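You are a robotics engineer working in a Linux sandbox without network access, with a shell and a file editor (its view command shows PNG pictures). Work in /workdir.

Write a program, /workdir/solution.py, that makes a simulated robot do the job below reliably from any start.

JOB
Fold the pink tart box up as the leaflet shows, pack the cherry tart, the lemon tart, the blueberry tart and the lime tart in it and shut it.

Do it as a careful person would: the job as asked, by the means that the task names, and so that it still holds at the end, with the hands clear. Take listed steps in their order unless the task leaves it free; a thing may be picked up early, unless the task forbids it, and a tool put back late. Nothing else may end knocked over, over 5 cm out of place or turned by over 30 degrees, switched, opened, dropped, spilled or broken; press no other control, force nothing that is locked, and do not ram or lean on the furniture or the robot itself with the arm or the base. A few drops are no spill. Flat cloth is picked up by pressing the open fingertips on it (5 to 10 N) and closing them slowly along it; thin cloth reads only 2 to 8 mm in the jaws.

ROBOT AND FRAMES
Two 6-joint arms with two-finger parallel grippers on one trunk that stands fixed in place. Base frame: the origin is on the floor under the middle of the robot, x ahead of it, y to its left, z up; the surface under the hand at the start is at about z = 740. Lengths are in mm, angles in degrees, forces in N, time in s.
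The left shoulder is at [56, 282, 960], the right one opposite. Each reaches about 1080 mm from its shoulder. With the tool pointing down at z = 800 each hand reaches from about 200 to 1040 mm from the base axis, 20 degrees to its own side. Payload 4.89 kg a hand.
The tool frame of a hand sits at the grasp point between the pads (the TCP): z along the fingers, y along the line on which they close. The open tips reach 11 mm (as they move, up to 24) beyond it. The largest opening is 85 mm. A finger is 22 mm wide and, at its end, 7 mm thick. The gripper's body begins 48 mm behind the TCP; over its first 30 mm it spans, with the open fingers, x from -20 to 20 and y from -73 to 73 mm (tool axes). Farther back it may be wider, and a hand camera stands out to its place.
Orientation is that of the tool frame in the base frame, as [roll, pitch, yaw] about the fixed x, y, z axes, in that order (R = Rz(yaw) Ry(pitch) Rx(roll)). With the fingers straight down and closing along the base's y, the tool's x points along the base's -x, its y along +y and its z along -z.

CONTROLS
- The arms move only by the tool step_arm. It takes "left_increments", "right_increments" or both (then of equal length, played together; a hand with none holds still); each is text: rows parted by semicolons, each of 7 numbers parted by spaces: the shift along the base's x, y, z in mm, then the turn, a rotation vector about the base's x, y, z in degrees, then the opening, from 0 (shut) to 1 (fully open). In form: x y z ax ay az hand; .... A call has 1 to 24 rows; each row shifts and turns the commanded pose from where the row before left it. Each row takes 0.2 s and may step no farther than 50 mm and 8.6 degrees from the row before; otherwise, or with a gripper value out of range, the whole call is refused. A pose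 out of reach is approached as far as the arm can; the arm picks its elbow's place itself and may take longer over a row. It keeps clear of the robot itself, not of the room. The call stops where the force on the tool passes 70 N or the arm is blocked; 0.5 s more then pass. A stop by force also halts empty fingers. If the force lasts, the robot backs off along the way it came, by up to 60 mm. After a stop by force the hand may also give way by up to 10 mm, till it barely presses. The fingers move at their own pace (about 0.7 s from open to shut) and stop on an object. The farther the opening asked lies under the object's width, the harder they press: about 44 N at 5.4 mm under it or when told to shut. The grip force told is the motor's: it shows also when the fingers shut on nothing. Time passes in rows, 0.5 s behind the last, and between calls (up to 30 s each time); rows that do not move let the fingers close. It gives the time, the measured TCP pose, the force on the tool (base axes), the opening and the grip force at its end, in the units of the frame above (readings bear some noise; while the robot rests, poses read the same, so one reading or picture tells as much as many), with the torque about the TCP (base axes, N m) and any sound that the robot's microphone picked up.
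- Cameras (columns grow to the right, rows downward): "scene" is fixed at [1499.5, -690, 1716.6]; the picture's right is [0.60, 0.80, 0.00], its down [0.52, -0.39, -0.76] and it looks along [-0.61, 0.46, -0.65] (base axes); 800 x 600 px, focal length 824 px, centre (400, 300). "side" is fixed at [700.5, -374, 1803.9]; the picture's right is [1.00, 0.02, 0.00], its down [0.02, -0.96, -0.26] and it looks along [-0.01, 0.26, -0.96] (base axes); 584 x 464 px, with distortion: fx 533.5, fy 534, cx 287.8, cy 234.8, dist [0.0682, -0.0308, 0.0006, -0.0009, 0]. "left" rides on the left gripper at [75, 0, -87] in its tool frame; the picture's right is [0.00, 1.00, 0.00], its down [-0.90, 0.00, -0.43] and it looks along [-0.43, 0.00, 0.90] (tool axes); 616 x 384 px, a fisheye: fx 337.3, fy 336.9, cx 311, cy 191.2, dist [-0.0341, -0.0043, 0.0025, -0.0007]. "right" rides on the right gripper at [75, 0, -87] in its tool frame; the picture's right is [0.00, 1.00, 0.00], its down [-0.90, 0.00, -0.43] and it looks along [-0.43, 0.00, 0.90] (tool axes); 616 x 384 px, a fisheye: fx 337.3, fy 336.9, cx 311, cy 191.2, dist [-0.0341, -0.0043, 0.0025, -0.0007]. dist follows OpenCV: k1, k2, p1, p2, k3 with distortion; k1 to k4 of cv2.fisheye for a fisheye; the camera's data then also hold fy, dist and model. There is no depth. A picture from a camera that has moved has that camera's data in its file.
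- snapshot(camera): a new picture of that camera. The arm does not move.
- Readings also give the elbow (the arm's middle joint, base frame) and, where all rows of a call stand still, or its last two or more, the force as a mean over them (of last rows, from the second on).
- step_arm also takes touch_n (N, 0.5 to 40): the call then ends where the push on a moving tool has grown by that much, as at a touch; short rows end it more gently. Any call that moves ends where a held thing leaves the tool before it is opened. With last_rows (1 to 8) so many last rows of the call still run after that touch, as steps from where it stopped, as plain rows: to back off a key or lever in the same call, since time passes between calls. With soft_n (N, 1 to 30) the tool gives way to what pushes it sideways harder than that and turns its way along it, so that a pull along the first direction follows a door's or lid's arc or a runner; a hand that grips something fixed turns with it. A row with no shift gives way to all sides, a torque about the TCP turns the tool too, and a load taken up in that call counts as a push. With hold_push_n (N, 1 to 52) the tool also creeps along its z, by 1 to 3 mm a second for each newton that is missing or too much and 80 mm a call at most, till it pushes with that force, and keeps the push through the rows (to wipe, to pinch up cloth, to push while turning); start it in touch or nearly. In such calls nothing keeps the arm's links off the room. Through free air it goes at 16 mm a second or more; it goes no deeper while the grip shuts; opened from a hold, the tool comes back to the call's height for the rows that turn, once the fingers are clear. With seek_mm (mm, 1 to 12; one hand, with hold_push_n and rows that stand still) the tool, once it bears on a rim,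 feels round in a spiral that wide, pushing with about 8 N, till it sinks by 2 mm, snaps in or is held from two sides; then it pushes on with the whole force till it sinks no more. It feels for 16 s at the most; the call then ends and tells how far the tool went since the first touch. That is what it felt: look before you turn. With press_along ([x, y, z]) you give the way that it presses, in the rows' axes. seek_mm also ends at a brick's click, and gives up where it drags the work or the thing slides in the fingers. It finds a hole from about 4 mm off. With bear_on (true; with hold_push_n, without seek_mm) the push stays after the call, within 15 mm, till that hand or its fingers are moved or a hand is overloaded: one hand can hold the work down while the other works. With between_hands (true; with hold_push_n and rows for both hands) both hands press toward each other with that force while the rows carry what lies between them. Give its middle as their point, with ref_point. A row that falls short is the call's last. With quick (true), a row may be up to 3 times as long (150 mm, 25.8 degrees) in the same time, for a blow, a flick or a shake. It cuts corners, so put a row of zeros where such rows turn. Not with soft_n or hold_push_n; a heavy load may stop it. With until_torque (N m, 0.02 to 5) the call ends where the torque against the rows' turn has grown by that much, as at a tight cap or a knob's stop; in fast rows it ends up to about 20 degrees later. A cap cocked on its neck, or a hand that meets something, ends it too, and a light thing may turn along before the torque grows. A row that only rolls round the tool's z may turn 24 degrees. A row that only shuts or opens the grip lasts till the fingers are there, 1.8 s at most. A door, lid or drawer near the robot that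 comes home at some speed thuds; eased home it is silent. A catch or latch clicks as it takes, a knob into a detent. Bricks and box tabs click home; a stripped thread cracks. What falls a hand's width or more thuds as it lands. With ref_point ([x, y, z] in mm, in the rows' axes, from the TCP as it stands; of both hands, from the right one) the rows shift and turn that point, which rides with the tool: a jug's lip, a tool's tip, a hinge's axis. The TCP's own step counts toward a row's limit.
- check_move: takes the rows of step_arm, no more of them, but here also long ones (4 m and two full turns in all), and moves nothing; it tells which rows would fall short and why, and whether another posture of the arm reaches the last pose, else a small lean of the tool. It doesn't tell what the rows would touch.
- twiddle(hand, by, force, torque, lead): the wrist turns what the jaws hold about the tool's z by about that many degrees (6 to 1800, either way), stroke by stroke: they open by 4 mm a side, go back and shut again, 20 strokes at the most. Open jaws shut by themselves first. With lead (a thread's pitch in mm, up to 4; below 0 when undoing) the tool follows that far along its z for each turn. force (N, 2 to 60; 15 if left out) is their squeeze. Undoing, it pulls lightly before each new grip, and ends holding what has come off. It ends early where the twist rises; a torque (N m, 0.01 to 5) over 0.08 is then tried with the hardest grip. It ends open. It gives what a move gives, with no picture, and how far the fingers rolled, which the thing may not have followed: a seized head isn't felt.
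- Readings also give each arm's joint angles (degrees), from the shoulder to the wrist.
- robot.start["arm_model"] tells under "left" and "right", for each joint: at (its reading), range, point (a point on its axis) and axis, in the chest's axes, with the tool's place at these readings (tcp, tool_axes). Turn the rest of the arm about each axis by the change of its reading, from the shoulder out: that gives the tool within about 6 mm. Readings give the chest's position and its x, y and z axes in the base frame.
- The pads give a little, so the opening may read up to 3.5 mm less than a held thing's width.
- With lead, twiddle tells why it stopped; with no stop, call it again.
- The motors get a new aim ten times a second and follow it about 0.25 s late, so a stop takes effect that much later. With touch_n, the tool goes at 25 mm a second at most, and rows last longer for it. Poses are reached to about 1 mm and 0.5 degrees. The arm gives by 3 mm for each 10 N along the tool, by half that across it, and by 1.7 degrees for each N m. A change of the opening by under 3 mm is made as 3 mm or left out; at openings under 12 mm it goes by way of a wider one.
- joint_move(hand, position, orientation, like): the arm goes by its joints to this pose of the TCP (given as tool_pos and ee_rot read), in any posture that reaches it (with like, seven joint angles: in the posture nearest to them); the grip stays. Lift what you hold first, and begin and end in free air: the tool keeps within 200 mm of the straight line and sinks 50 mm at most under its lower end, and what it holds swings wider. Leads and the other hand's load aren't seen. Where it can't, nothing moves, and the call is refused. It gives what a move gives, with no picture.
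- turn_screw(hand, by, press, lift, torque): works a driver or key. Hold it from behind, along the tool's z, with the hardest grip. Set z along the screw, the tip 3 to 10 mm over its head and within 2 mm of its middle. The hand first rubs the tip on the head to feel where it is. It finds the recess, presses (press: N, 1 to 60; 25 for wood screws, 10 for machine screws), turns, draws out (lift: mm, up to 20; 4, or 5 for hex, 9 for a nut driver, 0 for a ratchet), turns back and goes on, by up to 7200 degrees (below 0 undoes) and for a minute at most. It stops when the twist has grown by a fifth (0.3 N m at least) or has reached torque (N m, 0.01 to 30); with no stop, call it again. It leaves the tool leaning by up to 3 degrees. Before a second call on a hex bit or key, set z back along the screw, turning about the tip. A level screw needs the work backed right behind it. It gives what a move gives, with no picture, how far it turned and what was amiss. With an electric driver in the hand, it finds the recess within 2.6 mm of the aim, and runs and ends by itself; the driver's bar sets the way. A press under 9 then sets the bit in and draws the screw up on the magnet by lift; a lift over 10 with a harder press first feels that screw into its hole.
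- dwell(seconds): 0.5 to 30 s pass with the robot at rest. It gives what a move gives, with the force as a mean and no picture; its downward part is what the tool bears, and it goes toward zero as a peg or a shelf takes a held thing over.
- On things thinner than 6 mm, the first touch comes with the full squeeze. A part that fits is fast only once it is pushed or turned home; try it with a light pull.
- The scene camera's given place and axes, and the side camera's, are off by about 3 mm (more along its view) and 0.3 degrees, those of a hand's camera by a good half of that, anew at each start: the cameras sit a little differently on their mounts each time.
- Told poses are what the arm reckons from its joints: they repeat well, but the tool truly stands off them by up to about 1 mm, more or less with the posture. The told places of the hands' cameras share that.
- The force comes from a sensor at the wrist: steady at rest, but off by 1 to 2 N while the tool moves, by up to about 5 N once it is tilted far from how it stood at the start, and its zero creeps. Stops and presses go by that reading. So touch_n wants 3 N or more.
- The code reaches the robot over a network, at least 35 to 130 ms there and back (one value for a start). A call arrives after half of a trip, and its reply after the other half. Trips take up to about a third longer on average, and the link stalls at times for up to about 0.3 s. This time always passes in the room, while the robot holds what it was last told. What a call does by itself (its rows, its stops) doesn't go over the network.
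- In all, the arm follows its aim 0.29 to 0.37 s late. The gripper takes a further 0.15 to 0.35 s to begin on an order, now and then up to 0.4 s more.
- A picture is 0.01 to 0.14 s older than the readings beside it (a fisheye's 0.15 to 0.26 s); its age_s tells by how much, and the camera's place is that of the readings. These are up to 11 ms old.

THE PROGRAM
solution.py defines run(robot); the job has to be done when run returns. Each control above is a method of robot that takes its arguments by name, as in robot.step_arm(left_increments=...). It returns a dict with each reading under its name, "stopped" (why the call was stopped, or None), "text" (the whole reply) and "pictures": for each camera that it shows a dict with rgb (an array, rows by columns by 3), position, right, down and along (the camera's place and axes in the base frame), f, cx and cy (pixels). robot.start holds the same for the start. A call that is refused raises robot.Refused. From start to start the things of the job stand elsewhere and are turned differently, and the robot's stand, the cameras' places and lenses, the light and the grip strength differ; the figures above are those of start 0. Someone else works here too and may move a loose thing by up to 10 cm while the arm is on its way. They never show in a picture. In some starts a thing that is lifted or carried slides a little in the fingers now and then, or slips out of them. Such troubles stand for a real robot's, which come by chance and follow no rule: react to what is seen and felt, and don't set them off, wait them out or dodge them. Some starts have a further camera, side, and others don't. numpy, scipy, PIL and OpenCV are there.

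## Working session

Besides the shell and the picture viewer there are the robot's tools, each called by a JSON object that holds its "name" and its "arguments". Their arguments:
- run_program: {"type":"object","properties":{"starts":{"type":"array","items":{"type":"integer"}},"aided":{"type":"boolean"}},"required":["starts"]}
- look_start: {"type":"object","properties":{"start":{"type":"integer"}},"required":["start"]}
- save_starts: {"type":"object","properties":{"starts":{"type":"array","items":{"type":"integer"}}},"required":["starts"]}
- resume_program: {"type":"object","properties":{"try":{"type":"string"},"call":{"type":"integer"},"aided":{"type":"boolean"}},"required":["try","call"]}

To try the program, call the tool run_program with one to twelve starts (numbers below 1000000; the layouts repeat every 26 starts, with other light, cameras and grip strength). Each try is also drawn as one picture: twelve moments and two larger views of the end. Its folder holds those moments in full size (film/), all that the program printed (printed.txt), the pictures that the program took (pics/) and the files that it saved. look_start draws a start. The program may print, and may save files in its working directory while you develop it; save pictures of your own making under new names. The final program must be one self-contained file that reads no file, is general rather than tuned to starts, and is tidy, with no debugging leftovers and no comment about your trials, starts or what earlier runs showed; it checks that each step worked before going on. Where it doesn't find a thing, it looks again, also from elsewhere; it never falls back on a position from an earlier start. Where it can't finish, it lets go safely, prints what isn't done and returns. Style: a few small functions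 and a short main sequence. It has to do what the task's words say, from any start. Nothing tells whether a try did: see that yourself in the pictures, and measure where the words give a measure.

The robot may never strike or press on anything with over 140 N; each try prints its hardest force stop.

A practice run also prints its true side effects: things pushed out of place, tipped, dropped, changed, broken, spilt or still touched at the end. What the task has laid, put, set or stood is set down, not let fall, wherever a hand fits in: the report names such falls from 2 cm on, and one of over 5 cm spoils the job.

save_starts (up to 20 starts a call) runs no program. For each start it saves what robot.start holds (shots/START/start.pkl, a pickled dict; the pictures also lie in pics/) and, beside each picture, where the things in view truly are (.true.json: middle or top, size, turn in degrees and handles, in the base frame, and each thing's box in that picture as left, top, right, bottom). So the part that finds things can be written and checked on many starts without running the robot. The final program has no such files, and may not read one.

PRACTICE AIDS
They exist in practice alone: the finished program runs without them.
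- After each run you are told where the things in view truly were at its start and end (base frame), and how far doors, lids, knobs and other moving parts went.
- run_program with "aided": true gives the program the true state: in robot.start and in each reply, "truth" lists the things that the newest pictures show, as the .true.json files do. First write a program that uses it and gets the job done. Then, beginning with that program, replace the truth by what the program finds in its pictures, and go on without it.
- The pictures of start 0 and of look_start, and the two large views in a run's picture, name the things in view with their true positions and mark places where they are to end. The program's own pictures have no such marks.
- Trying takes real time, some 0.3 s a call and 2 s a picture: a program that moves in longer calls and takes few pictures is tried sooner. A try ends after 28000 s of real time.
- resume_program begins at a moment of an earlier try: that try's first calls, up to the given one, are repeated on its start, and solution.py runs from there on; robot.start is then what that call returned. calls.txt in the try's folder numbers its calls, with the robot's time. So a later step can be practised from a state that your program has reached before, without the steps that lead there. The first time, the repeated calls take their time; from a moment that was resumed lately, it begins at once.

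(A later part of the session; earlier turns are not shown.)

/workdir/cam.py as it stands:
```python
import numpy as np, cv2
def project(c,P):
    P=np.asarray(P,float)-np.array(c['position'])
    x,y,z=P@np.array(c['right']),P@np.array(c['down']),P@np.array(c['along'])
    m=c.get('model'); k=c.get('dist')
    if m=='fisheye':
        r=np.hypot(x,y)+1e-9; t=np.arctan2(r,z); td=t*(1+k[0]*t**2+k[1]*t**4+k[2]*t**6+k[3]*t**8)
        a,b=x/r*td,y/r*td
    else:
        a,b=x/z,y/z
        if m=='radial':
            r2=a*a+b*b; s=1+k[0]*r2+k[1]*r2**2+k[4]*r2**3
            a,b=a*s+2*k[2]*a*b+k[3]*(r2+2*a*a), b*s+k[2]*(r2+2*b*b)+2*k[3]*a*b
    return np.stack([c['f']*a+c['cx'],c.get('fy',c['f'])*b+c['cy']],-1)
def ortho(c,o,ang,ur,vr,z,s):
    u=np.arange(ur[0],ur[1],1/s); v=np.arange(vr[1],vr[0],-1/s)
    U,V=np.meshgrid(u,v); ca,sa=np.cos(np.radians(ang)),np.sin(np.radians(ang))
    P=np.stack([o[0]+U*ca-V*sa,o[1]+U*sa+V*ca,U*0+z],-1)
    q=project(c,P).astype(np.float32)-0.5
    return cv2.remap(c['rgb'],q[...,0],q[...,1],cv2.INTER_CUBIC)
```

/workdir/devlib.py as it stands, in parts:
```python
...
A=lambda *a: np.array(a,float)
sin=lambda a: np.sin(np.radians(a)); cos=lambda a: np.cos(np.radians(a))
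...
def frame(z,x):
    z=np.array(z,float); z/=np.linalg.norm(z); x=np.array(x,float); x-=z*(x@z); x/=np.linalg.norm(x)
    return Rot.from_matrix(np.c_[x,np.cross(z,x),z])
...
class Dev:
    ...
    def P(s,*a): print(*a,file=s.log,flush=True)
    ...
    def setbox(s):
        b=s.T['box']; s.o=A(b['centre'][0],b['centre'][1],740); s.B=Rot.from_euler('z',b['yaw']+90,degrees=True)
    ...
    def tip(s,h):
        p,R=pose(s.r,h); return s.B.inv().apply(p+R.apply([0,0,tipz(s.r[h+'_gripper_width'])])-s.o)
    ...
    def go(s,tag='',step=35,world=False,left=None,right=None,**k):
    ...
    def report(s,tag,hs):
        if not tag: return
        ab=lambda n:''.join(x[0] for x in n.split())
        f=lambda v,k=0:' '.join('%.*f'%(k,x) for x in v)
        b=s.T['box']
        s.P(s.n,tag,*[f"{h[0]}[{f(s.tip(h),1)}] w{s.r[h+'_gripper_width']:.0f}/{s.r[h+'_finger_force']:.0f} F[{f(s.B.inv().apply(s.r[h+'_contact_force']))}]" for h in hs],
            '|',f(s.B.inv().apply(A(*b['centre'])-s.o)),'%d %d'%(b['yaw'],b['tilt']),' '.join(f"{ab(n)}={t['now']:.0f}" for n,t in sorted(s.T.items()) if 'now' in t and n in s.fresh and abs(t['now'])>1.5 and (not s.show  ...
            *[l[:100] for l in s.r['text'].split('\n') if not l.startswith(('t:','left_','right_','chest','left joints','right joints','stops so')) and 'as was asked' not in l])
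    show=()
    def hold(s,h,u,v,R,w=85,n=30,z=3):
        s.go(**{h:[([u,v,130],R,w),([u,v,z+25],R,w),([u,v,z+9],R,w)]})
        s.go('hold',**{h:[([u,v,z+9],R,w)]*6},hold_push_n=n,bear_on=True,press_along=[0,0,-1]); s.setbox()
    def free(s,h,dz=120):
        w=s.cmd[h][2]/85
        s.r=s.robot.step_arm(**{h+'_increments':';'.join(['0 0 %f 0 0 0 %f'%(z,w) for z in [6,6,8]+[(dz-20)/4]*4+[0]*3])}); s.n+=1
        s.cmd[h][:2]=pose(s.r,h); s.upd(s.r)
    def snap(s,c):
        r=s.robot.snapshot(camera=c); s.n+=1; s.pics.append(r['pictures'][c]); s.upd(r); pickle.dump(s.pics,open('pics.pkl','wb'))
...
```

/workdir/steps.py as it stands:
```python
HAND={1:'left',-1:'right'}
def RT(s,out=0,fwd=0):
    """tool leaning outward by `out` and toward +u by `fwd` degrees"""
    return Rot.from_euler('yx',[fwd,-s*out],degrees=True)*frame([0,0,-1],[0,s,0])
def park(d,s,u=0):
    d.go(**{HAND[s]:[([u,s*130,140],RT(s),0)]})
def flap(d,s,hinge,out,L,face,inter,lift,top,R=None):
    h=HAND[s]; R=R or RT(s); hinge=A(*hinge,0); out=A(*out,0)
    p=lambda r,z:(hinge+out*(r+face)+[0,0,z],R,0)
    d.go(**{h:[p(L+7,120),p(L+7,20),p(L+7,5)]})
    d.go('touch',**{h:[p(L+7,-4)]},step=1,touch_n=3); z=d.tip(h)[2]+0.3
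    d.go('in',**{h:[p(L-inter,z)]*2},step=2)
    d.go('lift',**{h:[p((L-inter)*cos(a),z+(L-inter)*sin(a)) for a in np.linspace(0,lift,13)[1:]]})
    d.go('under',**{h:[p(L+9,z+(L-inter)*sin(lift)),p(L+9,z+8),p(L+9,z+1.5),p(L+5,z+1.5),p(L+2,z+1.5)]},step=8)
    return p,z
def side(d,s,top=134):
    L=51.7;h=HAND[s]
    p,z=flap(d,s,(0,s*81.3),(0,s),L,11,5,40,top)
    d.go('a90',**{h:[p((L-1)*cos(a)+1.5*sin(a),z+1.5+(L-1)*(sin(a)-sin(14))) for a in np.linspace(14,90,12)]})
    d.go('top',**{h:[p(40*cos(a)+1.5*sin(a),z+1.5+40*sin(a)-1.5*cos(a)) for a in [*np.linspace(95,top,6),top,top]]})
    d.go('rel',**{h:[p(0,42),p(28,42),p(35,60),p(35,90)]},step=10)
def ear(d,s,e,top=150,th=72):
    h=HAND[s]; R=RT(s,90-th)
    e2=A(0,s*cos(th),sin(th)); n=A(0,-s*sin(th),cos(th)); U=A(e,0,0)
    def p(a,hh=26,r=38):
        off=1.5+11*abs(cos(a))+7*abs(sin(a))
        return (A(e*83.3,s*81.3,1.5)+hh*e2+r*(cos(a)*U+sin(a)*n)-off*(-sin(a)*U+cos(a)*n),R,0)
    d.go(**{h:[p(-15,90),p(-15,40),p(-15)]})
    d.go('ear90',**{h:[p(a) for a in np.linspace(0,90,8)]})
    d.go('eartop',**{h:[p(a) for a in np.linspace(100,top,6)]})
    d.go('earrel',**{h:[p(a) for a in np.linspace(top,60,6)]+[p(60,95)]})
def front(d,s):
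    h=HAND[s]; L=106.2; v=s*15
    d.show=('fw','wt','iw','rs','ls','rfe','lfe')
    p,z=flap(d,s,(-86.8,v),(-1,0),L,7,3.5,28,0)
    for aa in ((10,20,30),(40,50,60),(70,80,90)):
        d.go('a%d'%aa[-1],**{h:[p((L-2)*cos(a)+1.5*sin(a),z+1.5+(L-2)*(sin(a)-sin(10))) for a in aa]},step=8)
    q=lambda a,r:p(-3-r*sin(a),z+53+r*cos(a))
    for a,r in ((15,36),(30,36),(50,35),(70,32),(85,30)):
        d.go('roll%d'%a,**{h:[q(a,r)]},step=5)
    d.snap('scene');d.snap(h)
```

View /workdir/pics/a.png

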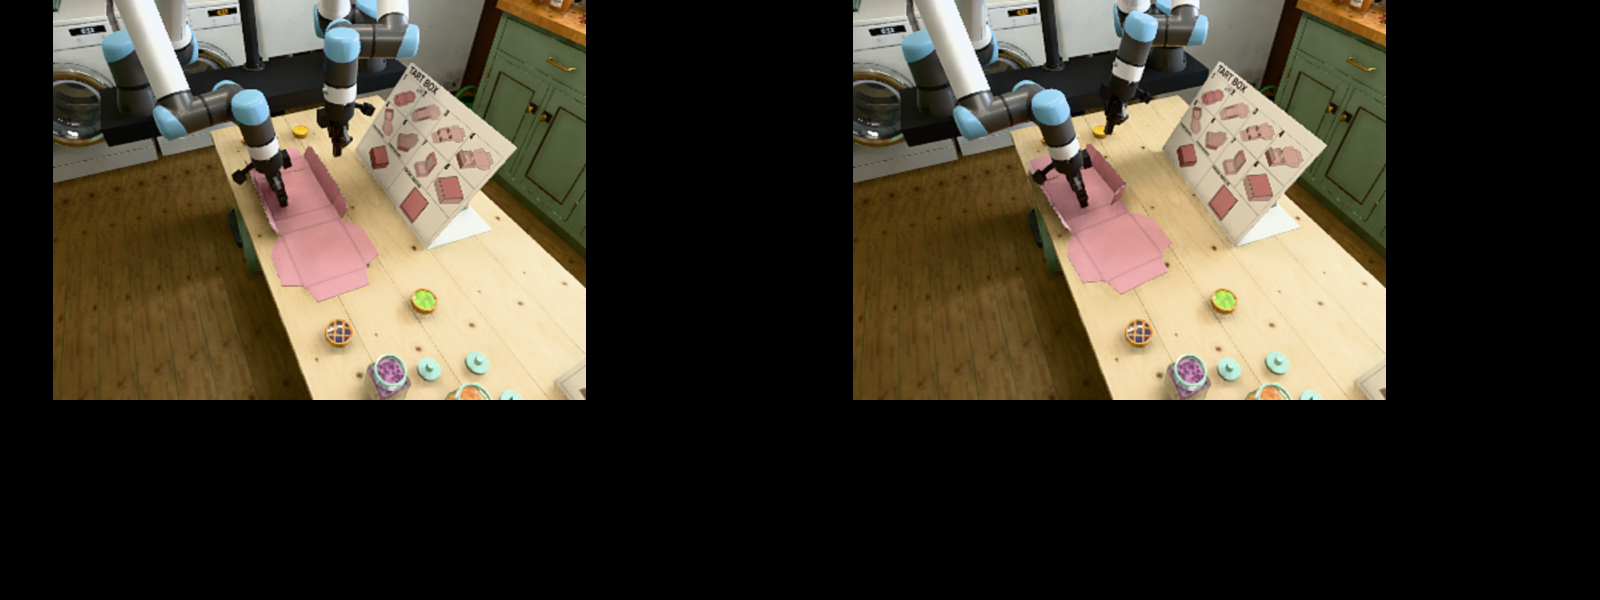

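```bash
cd /workdir; cat > kin.py <<'E'
import numpy as np
from scipy.spatial.transform import Rotation as Rot
Z=np.array([0,0,1.])
def links(s,p,R):
    """capsules (a,b,r) of arm s (+1 left) with the TCP at p,R (matrix); None if out of reach"""
    base=np.array([60,420.*s,960]); z=R[:,2]; w=p-242*z; d=w-base; r=np.hypot(d[0],d[1])
    if r<140: return None
    h=np.arctan2(d[1],d[0])+s*np.arcsin(134/r)
    f=np.array([np.cos(h),np.sin(h),0]); out=s*np.cross(Z,f)
    l=s*np.cross(z,out); l/=np.linalg.norm(l)
    w2=w-100*l; w1=w2+127*out
    a,b=(w1-base)@f,w1[2]-960; D=np.hypot(a,b)
    if D>816: return None
    q=np.arctan2(b,a)+np.arccos((425**2+D*D-392**2)/(850*D))
    e=base+425*(np.cos(q)*f+np.sin(q)*Z)
    cam=p+R@[75,0,-95]
    return [(base-138*out,e-138*out,55),(e-138*out,e-27*out,55),(e-7*out,w1,38),(w1+20*out,w2,40),(w2-20*l,w,40),(w-20*z,p-95*z,42),(cam,cam,28),(p+R@[0,50,-70],p+R@[0,-50,-70],23)],D
def leafpts(c,yaw):
    R=Rot.from_euler('z',yaw,degrees=True)
    return np.array(c[:2]+[740.]),R
def leafdist(P,c,yaw,run=134):
    o,R=leafpts(c,yaw); q=R.inv().apply(P-o)+[0,96.5,0]
    L=np.hypot(run,265); e=np.array([0,run,265])/L; n=np.array([0,-265,run])/L
    t=q@e
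    return np.sqrt(np.maximum(abs(q[:,0])-210,0)**2+(t-np.clip(t,0,L))**2+(q@n)**2)
def clear(caps,c,yaw):
    t=np.linspace(0,1,25)[:,None]
    return [leafdist(a+(b-a)*t,c,yaw).min()-r for a,b,r in caps]
E
cat > t.py <<'E'
from kin import *
from cam import *
import pickle,json,glob
from scipy.optimize import least_squares
exec(open('devlib.py').read()); exec(open('steps.py').read())
print(links(1,np.array([545.3,272.1,1028.7]),frame([0,0,-1],[-1,0,0]).as_matrix())[0][2:4])
print(links(-1,np.array([509.6, -233.8, 1074.3]),frame([0,0,-1],[-1,0,0]).as_matrix())[0][2:4])
R=RT(1,18); tip=A(591+117,-88+108,760); print(np.round(clear(links(1,tip-R.apply([0,0,24]),R.as_matrix())[0],[700,241],-3)))
# triangulate leaflet corners, start 13 (from the two rectified views)
d=pickle.load(open('shots/13/start.pkl','rb'))['pictures']
g=lambda px,py:A(150+px/.75,500-py/.75,740)
c=d['side']['position']; P=g(695,20); print('top far corner if z=1003', c+(P-c)*(c[2]-1003)/(c[2]-740), 'foot',g(567,274),g(251,257))
E
python3 t.py
cat > exp.py <<'E'
def run(robot):
    d=Dev(robot)
    R=RT(1,-15)
    d.go(right=[([0,-250,280],RT(-1),0)],left=[([100,150,300],R,0),([100,150,120],R,0),([100,235,120],R,0)])
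    d.go('touch',left=[([100,300,120],R,0)],step=4,touch_n=4)
    t=d.tip('left')
    for k in (2,4,7,10): d.go('push',left=[(t+[0,k,0],R,0)]*3); d.P(d.T['box leaflet'])
    d.go(left=[([100,150,120],R,0)])
E
cat devlib.py steps.py exp.py > solution.py
```

```text
[(array([  74.07591995,  412.59556961, 1384.75998268]), array([ 448.96247416,  401.90015838, 1270.7       ]), 38), (array([ 449.53283663,  421.89202389, 1270.7       ]), array([ 445.34067244,  274.95181238, 1270.7       ]), 40)]
[(array([  41.14021623, -415.10769556, 1384.61084997]), array([ 424.65105077, -371.32336537, 1316.3       ]), 38), (array([ 426.91965652, -391.19428453, 1316.3       ]), array([ 410.24540424, -245.14302876, 1316.3       ]), 40)]
[252. 233. -11. -31.  93.  96.  36. 109.]
top far corner if z=1003 [ 911.65874893  285.34164531 1003.        ] foot [906.         134.66666667 740.        ] [484.66666667 157.33333333 740.        ]
```

{"name": "run_program", "arguments": {"starts": [13], "aided": true}}

```text
start 13: the program ran to its end; ended at 17 s after 7 calls; force stops 0; side effects: none; picture: runs/010_start13/film.png
truly, at the start (base frame, mm): pink tart box middle [590.0, -87.0, 741.0], turned -91.0 degrees; cherry tart middle [318.0, -133.0, 750.0], turned -30.0 degrees; pink tart box inside top [592.0, -87.0, 743.0], turned -91.0 degrees; lemon tart middle [339.0, 32.0, 750.0], turned -57.0 degrees; blueberry tart middle [1019.0, -149.0, 750.0], turned -27.0 degrees; lime tart middle [1024.0, 45.0, 750.0], turned -154.0 degrees; box leaflet middle [700.0, 241.0, 873.0], turned -3.0 degrees; pink tart box left side middle [592.0, 20.0, 741.0], turned to -0.0 degrees (shut 90.0, open 0.0); pink tart box left back ear middle [704.0, 18.0, 741.0], turned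 to 0.0 degrees (shut 90.0, open 0.0); pink tart box left front ear middle [480.0, 22.0, 741.0], turned to -0.0 degrees (shut 90.0, open 0.0); pink tart box right side middle [588.0, -194.0, 741.0], turned to -0.0 degrees (shut 90.0, open 0.0); pink tart box right front ear middle [476.0, -192.0, 741.0], turned to -0.0 degrees (shut 90.0, open 0.0); pink tart box right back ear middle [700.0, -196.0, 741.0], turned to 0.0 degrees (shut 90.0, open 0.0); pink tart box front wall middle [478.0, -85.0, 741.0], turned to -0.0 degrees (shut 90.0, open 0.0); pink tart box left lid wing middle [815.0, 5.0, 741.0], turned to 0.0 degrees (shut 90.0, open 0.0); pink tart box back wall middle [702.0, -89.0, 741.0], turned to -0.0 degrees (shut 90.0, open 0.0)
truly, at the end (base frame, mm): pink tart box middle [590.0, -87.0, 741.0], turned -91.0 degrees; cherry tart middle [318.0, -133.0, 750.0], turned -30.0 degrees; pink tart box inside top [592.0, -87.0, 743.0], turned -91.0 degrees; lemon tart middle [339.0, 32.0, 750.0], turned -57.0 degrees; blueberry tart middle [1019.0, -149.0, 750.0], turned -27.0 degrees; lime tart middle [1024.0, 45.0, 750.0], turned -154.0 degrees; pink tart box left back ear middle [704.0, 18.0, 741.0], turned to 0.0 degrees (shut 90.0, open 0.0); pink tart box left side middle [592.0, 20.0, 741.0], turned to -0.0 degrees (shut 90.0, open 0.0); pink tart box left lid wing middle [815.0, 5.0, 741.0], turned to 0.0 degrees (shut 90.0, open 0.0); pink tart box back wall middle [702.0, -89.0, 741.0], turned to -0.0 degrees (shut 90.0, open 0.0); box leaflet middle [701.0, 257.0, 873.0], turned -3.0 degrees; pink tart box lid middle [809.0, -91.0, 741.0], turned to 0.0 degrees (shut 90.0, open 0.0); pink tart box left front ear middle [480.0, 22.0, 741.0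], turned to -0.0 degrees (shut 90.0, open 0.0); pink tart box right back ear middle [700.0, -196.0, 741.0], turned to 0.0 degrees (shut 90.0, open 0.0); pink tart box front wall middle [478.0, -85.0, 741.0], turned to -0.0 degrees (shut 90.0, open 0.0); pink tart box lid flap middle [912.0, -94.0, 741.0], turned to 0.0 degrees (shut 90.0, open 0.0)
truly, parts that move: pink tart box left side turns from 90 (shut) to 0 (open) degrees: -0 at the start, -0 to -0 on the way, -0 at the end; pink tart box left back ear turns from 90 (shut) to 0 (open) degrees: 0 at the start, 0 to 0 on the way, 0 at the end; pink tart box left front ear turns from 90 (shut) to 0 (open) degrees: -0 at the start, -0 to -0 on the way, -0 at the end; pink tart box right side turns from 90 (shut) to 0 (open) degrees: -0 at the start, -0 to -0 on the way, -0 at the end; pink tart box right front ear turns from 90 (shut) to 0 (open) degrees: -0 at the start, -0 to -0 on the way, -0 at the end; pink tart box right back ear turns from 90 (shut) to 0 (open) degrees: 0 at the start, 0 to 0 on the way, 0 at the end; pink tart box front wall turns from 90 (shut) to 0 (open) degrees: -0 at the start, -0 to -0 on the way, -0 at the end; pink tart box left lid wing turns from 90 (shut) to 0 (open) degrees: 0 at the start, 0 to 0 on the way, 0 at the end
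```

```bash
cd /workdir; ./L
```

```text
/workdir/runs/010_start13
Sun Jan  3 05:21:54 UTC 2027
2 touch l[100.2 299.4 121.5] w0/16 F[0 -1 1] | 0 0 1 -91 0 
3 push l[100.4 300.8 121.1] w0/17 F[0 -1 3] | 0 0 1 -91 0 
{'name': 'box leaflet', 'centre': [701.0, 250.0, 873.0], 'size': [420.0, 193.0, 265.0], 'yaw': -3.0, 'tilt': 0, 'foot_top_z': [740.0, 1005.0]}
4 push l[99.8 302.6 121.4] w0/16 F[-0 -1 2] | 0 0 1 -91 0 
{'name': 'box leaflet', 'centre': [701.0, 251.0, 873.0], 'size': [420.0, 193.0, 265.0], 'yaw': -3.0, 'tilt': 0, 'foot_top_z': [740.0, 1005.0]}
5 push l[100.3 305.3 121.7] w0/11 F[1 -2 3] | 0 0 1 -91 0 
{'name': 'box leaflet', 'centre': [701.0, 254.0, 873.0], 'size': [420.0, 193.0, 265.0], 'yaw': -3.0, 'tilt': 0, 'foot_top_z': [740.0, 1005.0]}
6 push l[100.5 308.6 121.7] w0/11 F[0 -2 3] | 0 0 1 -91 0 
{'name': 'box leaflet', 'centre': [701.0, 257.0, 873.0], 'size': [420.0, 193.0, 265.0], 'yaw': -3.0, 'tilt': 0, 'foot_top_z': [740.0, 1005.0]}
```

```bash
cd /workdir; sed -i 's/run=134/run=151/' kin.py
cat > truth.py <<'E'
import json,glob,pickle
def load(s):
    th={}
    for f in glob.glob(f'shots/{s}/pics/*.true.json'):
        for t in json.load(open(f))['things']: th[t['name']]=t
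    if s%26==15: th.setdefault('box leaflet',dict(centre=[905,90,873],yaw=-42))
    return th,pickle.load(open(f'shots/{s}/start.pkl','rb'))
E
cat > t.py <<'E'
from kin import *
from truth import *
exec(open('devlib.py').read())
for s in range(26):
    th,_=load(s); L=th['box leaflet']; out=[]
    for n in ('cherry','lemon','blueberry','lime'):
        c=np.array(th[n+' tart']['centre']); best=(-999,)
        for h in (1,-1):
            hd0=np.degrees(np.arctan2(c[1]-420*h,c[0]-60))
            for t in range(0,65,5):
                for dh in range(-90,91,10) if t else [0]:
                    a=hd0+dh; R=frame([sin(t)*cos(a),sin(t)*sin(a),-cos(t)],[cos(a),sin(a),1] if t else [-cos(a),-sin(a),0])
                    p=c+[0,0,2]+R.apply([0,0,-16])
                    r=links(h,p,R.as_matrix())
                    if r is None or r[1]>811: continue
                    cl=min(clear(r[0],L['centre'],L['yaw']))
                    sc=min(cl,35)-t*0.05-abs(dh)*0.01
                    if sc>best[0]: best=(sc,'LR'[h<0],t,dh,round(cl),round(r[1]))
        out.append(best[1:])
    print(s,*out)
E
python3 t.py
```

```text
0 ('L', 0, 0, 282, 545) ('L', 0, 0, 258, 591) ('L', 45, 0, -53, 802) ('R', 35, 0, 38, 809)
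1 ('L', 0, 0, 114, 245) ('L', 0, 0, 209, 403) ('L', 50, 70, 21, 796) ('R', 30, 0, 241, 810)
2 ('L', 0, 0, 232, 424) ('L', 0, 0, 134, 270) ('L', 45, 20, 1, 804) ('R', 10, 0, 246, 798)
3 ('L', 0, 0, 227, 585) ('L', 0, 0, 44, 394) ('R', 40, 0, 85, 805) ('R', 0, 0, 318, 698)
4 ('L', 0, 0, 218, 481) ('L', 0, 0, 113, 506) ('R', 0, 0, 286, 752) ('R', 20, 0, 167, 803)
5 ('L', 0, 0, 192, 408) ('L', 0, 0, 95, 200) ('R', 25, 0, 315, 807) ('L', 50, 20, 40, 809)
6 ('L', 0, 0, 235, 404) ('L', 0, 0, 219, 301) ('R', 35, 0, 237, 809) ('R', 5, 0, 75, 797)
7 ('L', 0, 0, 268, 483) ('L', 0, 0, 218, 304) ('R', 25, 0, 96, 800) ('R', 10, 0, 229, 795)
8 ('L', 0, 0, 163, 467) ('L', 0, 0, 67, 308) ('R', 0, 0, 279, 801) ('R', 35, 0, 247, 800)
9 ('L', 0, 0, 257, 596) ('L', 0, 0, 103, 417) ('R', 15, 0, 201, 809) ('R', 35, 0, 67, 809)
10 ('L', 0, 0, 184, 481) ('L', 0, 0, 40, 295) ('R', 15, 0, 219, 806) ('R', 25, 0, 52, 802)
11 ('L', 0, 0, 202, 572) ('L', 0, 0, 87, 366) ('R', 10, 0, 178, 809) ('R', 45, 0, 53, 810)
12 ('R', 0, 0, 124, 279) ('L', 0, 0, 132, 561) ('R', 25, 0, 330, 794) ('R', 30, 0, 106, 799)
13 ('L', 0, 0, 225, 498) ('L', 0, 0, 126, 362) ('R', 20, 0, 247, 804) ('R', 50, 0, 80, 806)
14 ('L', 0, 0, 172, 592) ('L', 0, 0, 104, 540) ('R', 0, 0, 380, 726) ('R', 20, 0, 251, 803)
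15 ('L', 0, 0, 174, 434) ('L', 0, 0, 71, 475) ('R', 0, 0, 292, 753) ('R', 25, 0, 262, 802)
16 ('L', 0, 0, 312, 528) ('L', 0, 0, 231, 312) ('R', 40, 0, 166, 809) ('R', 5, 0, 226, 798)
17 ('L', 0, 0, 186, 511) ('L', 0, 0, 85, 288) ('R', 15, 0, 64, 798) ('R', 35, 0, 78, 809)
18 ('L', 0, 0, 195, 462) ('L', 0, 0, 57, 286) ('R', 15, 0, 318, 796) ('R', 40, 10, 45, 808)
19 ('L', 0, 0, 253, 613) ('L', 0, 0, 248, 526) ('R', 15, 0, 156, 796) ('R', 0, 0, 241, 795)
20 ('L', 0, 0, 138, 414) ('L', 0, 0, 50, 324) ('R', 35, 0, 291, 810) ('L', 50, 20, -48, 801)
21 ('L', 0, 0, 195, 492) ('L', 0, 0, 72, 366) ('R', 10, 0, 45, 798) ('R', 55, 0, 50, 810)
22 ('L', 0, 0, 244, 564) ('L', 0, 0, 58, 333) ('R', 0, 0, 263, 780) ('R', 35, 0, 188, 802)
23 ('L', 0, 0, 150, 410) ('L', 0, 0, 45, 342) ('R', 30, 0, 299, 800) ('L', 45, 20, 5, 805)
24 ('L', 0, 0, 230, 521) ('L', 0, 0, 189, 291) ('R', 10, 0, 313, 811) ('R', 40, 0, 157, 801)
25 ('L', 0, 0, 268, 550) ('L', 0, 0, 177, 507) ('R', 20, 0, 197, 794) ('L', 60, -40, 1, 804)/workdir/kin.py:14: RuntimeWarning: invalid value encountered in arccos
  q=np.arctan2(b,a)+np.arccos((425**2+D*D-392**2)/(850*D))
```

```bash
cd /workdir
python3 - <<'E'
s=open('devlib.py').read()
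s=s.replace("""        s.go('hold',**{h:[([u,v,z+9],R,w)]*6},hold_push_n=n""","""        b=s.B.inv().apply(A(60,420 if h=='left' else -420,0)-s.cmd[h][0]*[1,1,0]); b*=0.09*n/np.linalg.norm(b)
        s.go('hold',**{h:[(A(u,v,z+9)+b*k,R,w) for k in (0,0,0,.25,.5,.75,1,1,1)]},hold_push_n=n""").replace("n=30,z=3","n=45,z=3")
s=s.replace("'stops so'))","'stops so','hardest'))")
s=s.replace("        if not tag: return\n","""        for l in s.r['text'].split('\\n'):
            if l.startswith(('stops so','hardest')) and l not in s.seen: s.seen.add(l); s.P(s.n,l)
        if not tag and not s.r['stopped']: return
""").replace("    show=()\n","    show=(); seen=set()\n")
open('devlib.py','w').write(s)
s=open('steps.py').read()
a=s.index('def flap'); b=s.index('def side')
s=s[:a]+'''def flap(d,s,hinge,out,L,face,inter,lift,top,R=None):
    h=HAND[s]; R=R or RT(s); hinge=A(*hinge,0); out=A(*out,0)
    p=lambda r,z:(hinge+out*(r+face)+[0,0,z],R,0)
    d.go(**{h:[p(L+7,120),p(L+7,20),p(L+7,6)]})
    d.go('touch',**{h:[p(L+7,-8)]},step=1.5,touch_n=3); z=d.tip(h)[2]+0.2
    d.go('edge',**{h:[p(L+7,z),p(L-7,z)]},step=2,touch_n=5); e=(d.tip(h)-hinge)@out-face-L
    hinge=hinge+out*e; d.P('edge off',round(e,1))
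    d.go('in',**{h:[p(L-inter,z)]*2},step=3)
    d.go('lift',**{h:[p((L-inter)*cos(a),z+(L-inter)*sin(a)) for a in [*np.linspace(0,lift,11)[1:],lift,lift]]})
    z=max(z,-0.5)
    d.go('under',**{h:[p(L+9,z+(L-inter)*sin(lift)),p(L+9,z+8),p(L+9,z+1.5),p(L+5,z+1.5),p(L+2,z+1.5)]},step=8)
    return p,z
'''+s[b:]
s=s.replace("L,11,5,40,top","L,11,8,40,top").replace("top=134","top=137").replace("R=RT(s,90-th)","R=RT(s,5)").replace("L,7,3.5,28","L,7,4,28")
open('steps.py','w').write(s)
E
cat > exp.py <<'E'
def run(robot):
    d=Dev(robot)
    d.go(left=[([0,100,280],RT(1),85)],right=[([0,-200,280],RT(-1),0)])
    d.hold('left',0,40,RT(1),n=15); d.go(left=[([0,-15,12],RT(1),85)],step=6,hold_push_n=15,bear_on=True); d.free('left'); d.setbox()
    d.hold('left',0,40,RT(1,10)); d.snap('left'); side(d,-1); park(d,-1); d.free('left'); park(d,1)
    d.hold('right',0,-40,RT(-1,10)); side(d,1); ear(d,1,1); ear(d,1,-1); park(d,1); d.free('right'); park(d,-1)
    d.hold('left',25,45,RT(1,15),w=30); ear(d,-1,1); ear(d,-1,-1); d.snap('scene')
    front(d,-1)
E
cat devlib.py steps.py exp.py > solution.py
```

```text
(no output)
```

{"name": "run_program", "arguments": {"starts": [13], "aided": true}}

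```text
start 13: the program ran to its end; ended at 154 s after 69 calls; force stops 0; side effects: tart box is still touched; picture: runs/011_start13/film.png
truly, at the start (base frame, mm): pink tart box middle [590.0, -87.0, 741.0], turned -91.0 degrees; cherry tart middle [318.0, -133.0, 750.0], turned -30.0 degrees; pink tart box inside top [592.0, -87.0, 743.0], turned -91.0 degrees; lemon tart middle [339.0, 32.0, 750.0], turned -57.0 degrees; blueberry tart middle [1019.0, -149.0, 750.0], turned -27.0 degrees; lime tart middle [1024.0, 45.0, 750.0], turned -154.0 degrees; box leaflet middle [700.0, 241.0, 873.0], turned -3.0 degrees; pink tart box left side middle [592.0, 20.0, 741.0], turned to -0.0 degrees (shut 90.0, open 0.0); pink tart box left back ear middle [704.0, 18.0, 741.0], turned to 0.0 degrees (shut 90.0, open 0.0); pink tart box left front ear middle [480.0, 22.0, 741.0], turned to -0.0 degrees (shut 90.0, open 0.0); pink tart box right side middle [588.0, -194.0, 741.0], turned to -0.0 degrees (shut 90.0, open 0.0); pink tart box right front ear middle [476.0, -192.0, 741.0], turned to -0.0 degrees (shut 90.0, open 0.0); pink tart box right back ear middle [700.0, -196.0, 741.0], turned to 0.0 degrees (shut 90.0, open 0.0); pink tart box front wall middle [478.0, -85.0, 741.0], turned to -0.0 degrees (shut 90.0, open 0.0); pink tart box left lid wing middle [815.0, 5.0, 741.0], turned to 0.0 degrees (shut 90.0, open 0.0); pink tart box back wall middle [702.0, -89.0, 741.0], turned to -0.0 degrees (shut 90.0, open 0.0)
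truly, at the end (base frame, mm): pink tart box middle [591.0, -138.0, 741.0], turned -90.0 degrees; cherry tart middle [318.0, -133.0, 750.0], turned -30.0 degrees; pink tart box inside top [593.0, -138.0, 743.0], turned -90.0 degrees; lemon tart middle [339.0, 32.0, 750.0], turned -57.0 degrees; blueberry tart middle [1019.0, -149.0, 750.0], turned -27.0 degrees; lime tart middle [1024.0, 45.0, 750.0], turned -154.0 degrees; pink tart box left side middle [590.0, -45.0, 764.0], turned to 62.5 degrees (shut 90.0, open 0.0); pink tart box left back ear middle [682.0, -69.0, 777.0], turned to 73.7 degrees (shut 90.0, open 0.0); pink tart box right front ear middle [499.0, -206.0, 777.0], turned to 73.0 degrees (shut 90.0, open 0.0); pink tart box front wall middle [479.0, -139.0, 742.0], turned to 0.0 degrees (shut 90.0, open 0.0); pink tart box left front ear middle [499.0, -70.0, 777.0], turned to 73.9 degrees (shut 90.0, open 0.0); pink tart box back wall middle [703.0, -138.0, 741.0], turned to 0.0 degrees (shut 90.0, open 0.0); pink tart box wall top middle [450.0, -139.0, 742.0], turned to -0.0 degrees (shut 90.0, open 0.0); pink tart box right side middle [591.0, -231.0, 765.0], turned to 63.9 degrees (shut 90.0, open 0.0); pink tart box inner wall middle [421.0, -139.0, 742.0], turned to -0.0 degrees (shut 90.0, open 0.0); pink tart box right back ear middle [682.0, -206.0, 776.0], turned to 74.3 degrees (shut 90.0, open 0.0)
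truly, parts that move: pink tart box left side turns from 90 (shut) to 0 (open) degrees: -0 at the start, -0 to 131.6 on the way, 62.5 at the end; pink tart box left back ear turns from 90 (shut) to 0 (open) degrees: 0 at the start, 0 to 143.6 on the way, 73.7 at the end; pink tart box left front ear turns from 90 (shut) to 0 (open) degrees: -0 at the start, -0 to 144.7 on the way, 73.9 at the end; pink tart box right side turns from 90 (shut) to 0 (open) degrees: -0 at the start, -0.1 to 134.4 on the way, 63.9 at the end; pink tart box right front ear turns from 90 (shut) to 0 (open) degrees: -0 at the start, -0.5 to 142.4 on the way, 73 at the end; pink tart box right back ear turns from 90 (shut) to 0 (open) degrees: 0 at the start, -0.5 to 144.3 on the way, 74.3 at the end; pink tart box front wall turns from 90 (shut) to 0 (open) degrees: -0 at the start, -0 to -0 on the way, 0 at the end; pink tart box left lid wing turns from 90 (shut) to 0 (open) degrees: 0 at the start, 0 to 0 on the way, 0 at the end
```

```bash
cd /workdir; ./L
```

```text
/workdir/runs/011_start13
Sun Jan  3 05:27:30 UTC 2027
3 hold l[-0.3 40.6 1.8] w86/1 F[-2 2 15] | 0 0 1 -91 0 
7 hold l[-0.1 40.0 3.2] w86/0 F[-4 -2 44] | 0 0 1 -90 0 
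10 touch r[-0.7 -150.8 -6.9] w0/18 F[-0 -1 0] | 0 0 1 -90 0 
11 edge r[-0.3 -143.6 -5.7] w0/17 F[-1 -1 0] | 0 0 1 -90 0 
edge off -0.4
12 in r[-0.3 -142.7 -5.5] w0/11 F[-3 -20 4] | 0 1 1 -90 0 
13 lift r[0.1 -132.5 24.7] w0/11 F[-0 -21 9] | 1 2 1 -89 0 rs=36
14 under r[0.0 -145.5 0.4] w0/17 F[-0 -1 -0] | 1 2 1 -89 0 rs=14
15 a90 r[0.3 -94.6 39.6] w0/11 F[0 -4 2] | 1 2 1 -90 0 rs=88
16 top r[0.1 -65.0 29.8] w0/11 F[-1 -5 3] | 1 2 1 -90 0 rs=134
17 rel r[0.2 -127.5 90.4] w0/17 F[-1 -0 -0] | 1 2 1 -90 0 rs=69
22 hold r[-0.4 -40.4 3.7] w86/1 F[-2 5 46] | -1 3 1 -90 0 rs=69
24 touch l[-0.9 151.1 -1.1] w0/17 F[-0 -0 1] | 0 0 1 -90 0 rs=69
25 edge l[0.2 145.0 -0.9] w0/17 F[-0 1 -0] | 0 -1 1 -90 0 rs=69
edge off 1.0
26 in l[0.6 142.4 -0.5] w0/11 F[0 15 4] | 0 -1 1 -90 0 rs=69
27 lift l[0.7 132.6 29.0] w0/11 F[-0 18 6] | 0 -1 1 -90 0 ls=36 rs=69
28 under l[0.2 146.7 1.2] w0/17 F[-0 1 0] | 0 -1 1 -90 0 ls=13 rs=69
29 a90 l[-0.2 95.9 40.2] w0/11 F[0 4 1] | 0 -2 1 -90 0 ls=86 rs=69
30 top l[0.2 65.4 31.2] w0/11 F[0 3 4] | 0 -2 1 -90 0 ls=132 rs=69
31 rel l[0.2 127.9 89.6] w0/17 F[0 0 0] | 0 -2 1 -90 0 ls=68 rs=69
33 ear90 l[92.0 53.0 38.1] w0/17 F[1 0 -0] | 0 -2 1 -90 0 lbe=100 ls=81 rs=69
34 eartop l[58.1 58.5 35.6] w0/18 F[1 0 0] | 0 -2 1 -90 0 lbe=144 ls=65 rs=69
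35 earrel l[114.0 85.4 99.7] w0/17 F[-0 -0 0] | 0 -2 1 -90 0 lbe=74 ls=63 rs=69
37 ear90 l[-92.0 53.3 37.1] w0/17 F[-2 1 0] | 0 -2 1 -90 0 lbe=74 lfe=102 ls=82 rs=69
38 eartop l[-57.1 58.7 35.5] w0/16 F[-1 -0 2] | 0 -2 1 -90 0 lbe=74 lfe=145 ls=64 rs=69
39 earrel l[-113.3 85.2 99.1] w0/17 F[-0 0 -1] | 0 -2 1 -90 0 lbe=74 lfe=74 ls=62 rs=69
44 hold l[24.5 44.7 3.9] w32/8 F[-4 -2 44] | -1 -2 1 -90 0 lbe=74 lfe=74 ls=62 rs=69
46 ear90 r[91.7 -53.3 38.6] w0/15 F[2 -1 1] | 0 0 1 -90 0 lbe=74 lfe=74 ls=62 rbe=102 rs=83
47 eartop r[57.6 -59.1 36.5] w0/15 F[2 -0 1] | 0 0 1 -90 0 lbe=74 lfe=74 ls=62 rbe=144 rs=66
48 earrel r[113.2 -85.4 100.3] w0/14 F[-0 -0 0] | 0 0 1 -90 0 lbe=74 lfe=74 ls=62 rbe=74 rs=64
50 ear90 r[-92.8 -52.9 37.8] w0/15 F[-2 -2 2] | 0 0 1 -90 0 lbe=74 lfe=74 ls=62 rbe=74 rfe=98 rs=82
51 eartop r[-58.3 -58.9 36.2] w0/15 F[-1 -0 1] | 0 0 1 -90 0 lbe=74 lfe=74 ls=62 rbe=74 rfe=142 rs=66
52 earrel r[-114.5 -85.5 99.5] w0/15 F[0 -1 -0] | 0 0 1 -90 0 lbe=74 lfe=74 ls=62 rbe=74 rfe=73 rs=64
55 touch r[-207.0 -15.3 0.4] w0/15 F[-0 -1 1] | 0 0 1 -90 0 lfe=74 ls=62 rfe=73 rs=64
56 edge r[-204.0 -14.4 0.2] w0/14 F[-0 -1 0] | 0 0 1 -90 0 lfe=74 ls=62 rfe=73 rs=64
edge off 4.0
57 in r[-200.5 -14.9 0.7] w0/15 F[-0 -1 0] | 0 0 1 -90 0 lfe=74 ls=62 rfe=73 rs=64
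58 lift r[-188.5 -15.3 48.3] w0/15 F[-1 0 0] | 0 1 1 -90 0 lfe=74 ls=62 rfe=73 rs=64
59 under r[-206.0 -14.6 1.9] w0/16 F[-1 -1 0] | 1 1 1 -90 0 lfe=74 ls=62 rfe=73 rs=64
60 a30 r[-188.4 -15.4 36.2] w0/16 F[-0 -1 0] | 1 1 1 -90 0 lfe=74 ls=62 rfe=73 rs=64
61 a60 r[-151.3 -14.5 74.3] w0/15 F[-1 -1 0] | 1 1 1 -90 0 lfe=74 ls=62 rfe=73 rs=64
62 a90 r[-99.9 -14.8 88.5] w0/15 F[-0 -1 1] | 1 1 1 -90 0 lfe=74 ls=62 rfe=73 rs=64
63 roll15 r[-86.0 -14.8 88.7] w0/15 F[-1 -1 0] | 1 1 1 -90 0 lfe=74 ls=62 rfe=73 rs=64
64 roll30 r[-76.4 -14.5 84.9] w0/15 F[-1 -0 1] | 1 1 1 -90 0 lfe=74 ls=62 rfe=73 rs=64
65 roll50 r[-68.2 -15.1 76.4] w0/15 F[-1 0 0] | 1 1 1 -90 0 lfe=74 ls=62 rfe=73 rs=64
66 roll70 r[-65.0 -14.4 64.4] w0/16 F[-1 -1 1] | 1 1 1 -90 0 lfe=74 ls=62 rfe=73 rs=64
67 roll85 r[-65.4 -14.7 56.3] w0/14 F[-0 -1 0] | 1 1 1 -90 0 lfe=74 ls=62 rfe=73 rs=64
```

```bash
cd /workdir; python3 - <<'E'
s=open('devlib.py').read()
s=s.replace("b*=0.09*n/np.linalg.norm(b)","b*=0.1*n/np.linalg.norm(b); b[1]=0")
open('devlib.py','w').write(s)
s=open('steps.py').read()
a=s.index("    d.go('edge'"); b=s.index("    d.go('lift'")
s=s[:a]+'''    d.go(**{h:[p(L+7,z+0.3),p(L+3,z+0.3)]})
    for k in range(3):
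        d.go('in',**{h:[p(L-inter,z)]*4},step=3); N=d.B.inv().apply(d.r[h+'_contact_force'])@out
        e=(d.tip(h)-hinge)@out-face-L+0.5
        hinge=hinge+out*e; d.P('edge off',round(e,1))
        if N>1.2*inter: break
'''+s[b:]
s+='''
def tuck(d,s):
    h=HAND[s]; v=s*15; R=RT(s)
    d.show=('fw','wt','iw','rs','ls','rfe','lfe')
    g=lambda ui,z,w:([ui-w/2,v,z],R,w)   # ui: pad face of the inner finger
    t=d.tip(h)
    d.go('open',**{h:[g(t[0],t[2],w) for w in (8,15,22,29,36,43,43,43)]})
    for z in (50,44,38): d.go('down',**{h:[g(t[0],z,43)]},step=3)
    for ui,z,w in ((-58,30,32),(-60,22,30),(-66,20,23),(-72,19,17),(-76,19,13),(-79,19,10),(-80,19,7)):
        d.go('pinch',**{h:[g(ui,z,w)]*3},step=2)
    d.go('rel',**{h:[g(-64,19,40)]*4+[g(-64,100,40)]}); d.snap(h); d.snap('scene')
'''
open('steps.py','w').write(s)
E
cat > exp.py <<'E'
def run(robot):
    d=Dev(robot); d.n=52
    d.snap('right'); front(d,-1); tuck(d,-1)
E
cat devlib.py steps.py exp.py > solution.py
```

```text
(no output)
```

{"name": "resume_program", "arguments": {"try": "011_start13", "call": 52, "aided": true}}

```text
start 13: the program ran to its end; ended at 175 s after 31 calls; force stops 0; side effects: tart box is still touched; picture: runs/012_start13/film.png
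truly, at the start (base frame, mm): pink tart box middle [590.0, -87.0, 741.0], turned -91.0 degrees; cherry tart middle [318.0, -133.0, 750.0], turned -30.0 degrees; pink tart box inside top [592.0, -87.0, 743.0], turned -91.0 degrees; lemon tart middle [339.0, 32.0, 750.0], turned -57.0 degrees; blueberry tart middle [1019.0, -149.0, 750.0], turned -27.0 degrees; lime tart middle [1024.0, 45.0, 750.0], turned -154.0 degrees; box leaflet middle [700.0, 241.0, 873.0], turned -3.0 degrees; pink tart box left side middle [592.0, 20.0, 741.0], turned to -0.0 degrees (shut 90.0, open 0.0); pink tart box left back ear middle [704.0, 18.0, 741.0], turned to 0.0 degrees (shut 90.0, open 0.0); pink tart box left front ear middle [480.0, 22.0, 741.0], turned to -0.0 degrees (shut 90.0, open 0.0); pink tart box right side middle [588.0, -194.0, 741.0], turned to -0.0 degrees (shut 90.0, open 0.0); pink tart box right front ear middle [476.0, -192.0, 741.0], turned to -0.0 degrees (shut 90.0, open 0.0); pink tart box right back ear middle [700.0, -196.0, 741.0], turned to 0.0 degrees (shut 90.0, open 0.0); pink tart box front wall middle [478.0, -85.0, 741.0], turned to -0.0 degrees (shut 90.0, open 0.0); pink tart box left lid wing middle [815.0, 5.0, 741.0], turned to 0.0 degrees (shut 90.0, open 0.0); pink tart box back wall middle [702.0, -89.0, 741.0], turned to -0.0 degrees (shut 90.0, open 0.0)
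truly, at the end (base frame, mm): pink tart box middle [591.0, -138.0, 741.0], turned -90.0 degrees; cherry tart middle [318.0, -133.0, 750.0], turned -30.0 degrees; pink tart box inside top [593.0, -138.0, 743.0], turned -90.0 degrees; lemon tart middle [339.0, 32.0, 750.0], turned -57.0 degrees; blueberry tart middle [1019.0, -149.0, 750.0], turned -27.0 degrees; lime tart middle [1024.0, 45.0, 750.0], turned -154.0 degrees; pink tart box left side middle [591.0, -45.0, 764.0], turned to 62.5 degrees (shut 90.0, open 0.0); pink tart box left back ear middle [682.0, -69.0, 777.0], turned to 73.7 degrees (shut 90.0, open 0.0); pink tart box right front ear middle [499.0, -206.0, 777.0], turned to 73.0 degrees (shut 90.0, open 0.0); pink tart box back wall middle [703.0, -138.0, 741.0], turned to 0.1 degrees (shut 90.0, open 0.0); pink tart box left front ear middle [499.0, -70.0, 777.0], turned to 73.9 degrees (shut 90.0, open 0.0); pink tart box front wall middle [479.0, -139.0, 742.0], turned to 0.6 degrees (shut 90.0, open 0.0); pink tart box wall top middle [450.0, -139.0, 742.0], turned to -0.7 degrees (shut 90.0, open 0.0); pink tart box right back ear middle [682.0, -206.0, 776.0], turned to 74.3 degrees (shut 90.0, open 0.0); pink tart box right side middle [591.0, -231.0, 765.0], turned to 63.9 degrees (shut 90.0, open 0.0); pink tart box inner wall middle [421.0, -139.0, 742.0], turned to -0.5 degrees (shut 90.0, open 0.0)
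truly, parts that move: pink tart box left side turns from 90 (shut) to 0 (open) degrees: -0 at the start, -0 to 131.6 on the way, 62.5 at the end; pink tart box left back ear turns from 90 (shut) to 0 (open) degrees: 0 at the start, 0 to 143.6 on the way, 73.7 at the end; pink tart box left front ear turns from 90 (shut) to 0 (open) degrees: -0 at the start, -0 to 144.7 on the way, 73.9 at the end; pink tart box right side turns from 90 (shut) to 0 (open) degrees: -0 at the start, -0.1 to 134.4 on the way, 63.9 at the end; pink tart box right front ear turns from 90 (shut) to 0 (open) degrees: -0 at the start, -0.5 to 142.4 on the way, 73 at the end; pink tart box right back ear turns from 90 (shut) to 0 (open) degrees: 0 at the start, -0.5 to 144.3 on the way, 74.3 at the end; pink tart box front wall turns from 90 (shut) to 0 (open) degrees: -0 at the start, -0 to 0.8 on the way, 0.6 at the end; pink tart box left lid wing turns from 90 (shut) to 0 (open) degrees: 0 at the start, 0 to 0 on the way, 0 at the end
```

```bash
cd /workdir; ./L
```

```text
/workdir/runs/012_start13
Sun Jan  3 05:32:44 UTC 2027
55 touch r[-206.4 -15.4 -0.4] w0/15 F[-1 -1 1] | 0 0 1 -90 0 lfe=74 ls=62 rfe=73 rs=64
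57 in r[-198.1 -14.5 -0.1] w0/15 F[-6 0 1] | 0 1 1 -90 0 lfe=74 ls=62 rfe=73 rs=64
edge off -1.4
58 lift r[-183.0 -14.6 47.6] w0/15 F[-0 -0 0] | 1 1 1 -90 0 lfe=74 ls=62 rfe=73 rs=64
59 under r[-200.8 -15.1 1.3] w0/15 F[-1 -1 1] | 1 1 1 -90 0 lfe=74 ls=62 rfe=73 rs=64
60 a30 r[-182.8 -14.8 35.3] w0/15 F[-0 -1 1] | 1 1 1 -90 0 lfe=74 ls=62 rfe=73 rs=64
61 a60 r[-146.3 -14.6 74.0] w0/15 F[-0 -0 -0] | 1 1 1 -90 0 lfe=74 ls=62 rfe=73 rs=64
62 a90 r[-94.3 -14.8 88.1] w0/15 F[-0 -1 1] | 1 1 1 -90 0 lfe=74 ls=62 rfe=73 rs=64
63 roll15 r[-80.4 -14.7 88.6] w0/16 F[-1 -1 1] | 1 1 1 -90 0 lfe=74 ls=62 rfe=73 rs=64
64 roll30 r[-71.5 -14.8 84.9] w0/15 F[-0 -0 0] | 1 1 1 -90 0 lfe=74 ls=62 rfe=73 rs=64
65 roll50 r[-63.1 -14.8 75.7] w0/15 F[-1 -0 0] | 1 1 1 -90 0 lfe=74 ls=62 rfe=73 rs=64
66 roll70 r[-59.9 -14.9 63.7] w0/15 F[-0 -1 1] | 1 1 1 -90 0 lfe=74 ls=62 rfe=73 rs=64
67 roll85 r[-60.1 -14.6 56.2] w0/15 F[-0 -1 1] | 1 1 1 -90 0 lfe=74 ls=62 rfe=73 rs=64
70 open r[-81.6 -14.3 56.5] w43/0 F[-0 -1 0] | 1 1 1 -90 0 lfe=74 ls=62 rfe=73 rs=64
71 down r[-82.1 -14.7 50.0] w43/0 F[-1 -0 1] | 1 1 1 -90 0 lfe=74 ls=62 rfe=73 rs=64
72 down r[-82.2 -14.8 44.9] w43/0 F[0 -1 0] | 1 1 1 -90 0 lfe=74 ls=62 rfe=73 rs=64
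73 down r[-82.3 -14.5 38.4] w43/0 F[0 -1 1] | 1 1 1 -90 0 lfe=74 ls=62 rfe=73 rs=64
74 pinch r[-74.2 -14.2 30.3] w32/0 F[-1 -1 1] | 1 1 1 -90 0 lfe=74 ls=62 rfe=73 rs=64
75 pinch r[-75.3 -14.4 22.1] w29/0 F[0 -0 1] | 1 1 1 -90 0 lfe=74 ls=62 rfe=73 rs=64
76 pinch r[-77.4 -14.1 20.0] w23/0 F[-0 -0 1] | 1 1 1 -90 0 lfe=74 ls=62 rfe=73 rs=64
77 pinch r[-80.1 -14.3 19.0] w17/0 F[-0 -1 1] | 1 1 1 -90 0 lfe=74 ls=62 rfe=73 rs=64
78 pinch r[-82.8 -14.9 18.9] w13/0 F[0 -0 1] | 1 1 1 -90 0 lfe=74 ls=62 rfe=73 rs=64
79 pinch r[-84.0 -14.5 19.0] w10/0 F[-0 -0 1] | 1 1 1 -90 0 lfe=74 ls=62 rfe=73 rs=64
80 pinch r[-82.9 -14.4 19.2] w7/0 F[-0 -1 1] | 1 1 1 -90 0 lfe=74 ls=62 rfe=73 rs=64
81 rel r[-84.1 -15.2 100.7] w40/0 F[-0 -1 -0] | 1 1 1 -90 0 lfe=74 ls=62 rfe=73 rs=64
```

```bash
cd /workdir; cat > exp.py <<'E'
def run(robot):
    d=Dev(robot); d.show=('rs',)
    d.go(left=[([0,100,280],RT(1),0)],right=[([0,-200,280],RT(-1),0)])
    R=RT(1,33); d.go(left=[([0,-105,100],R,0),([0,-105,18],R,0)])
    d.go('hold',left=[([0,-105,18],R,0)]*6,hold_push_n=50,bear_on=True,press_along=[0,0,-1]); d.setbox()
    RY=lambda a: frame([0,sin(a),-cos(a)],[-1,0,0])
    cases={'x':lambda v,z:([0,v-11,z],RT(-1),0),'x+3':lambda v,z:([0,v-11,z],RT(-1,3),0),'back':lambda v,z:([0,v-5.5,z],RY(0),0),'back+6':lambda v,z:([0,v-5.5,z],RY(6),0)}
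    for n,p in cases.items():
        d.go(right=[p(-170,30),p(-139,6)])
        d.go(n,right=[p(-139,-5)],step=1.5,touch_n=4); z=d.tip('right')[2]
        d.go('in',right=[p(-128.5,z)]*4,step=3)
        for k in (1,2,3,4,5): d.go('up%d'%k,right=[p(-128.5,z+k)]*4)
E
cat devlib.py steps.py exp.py > solution.py
```

```text
(no output)
```

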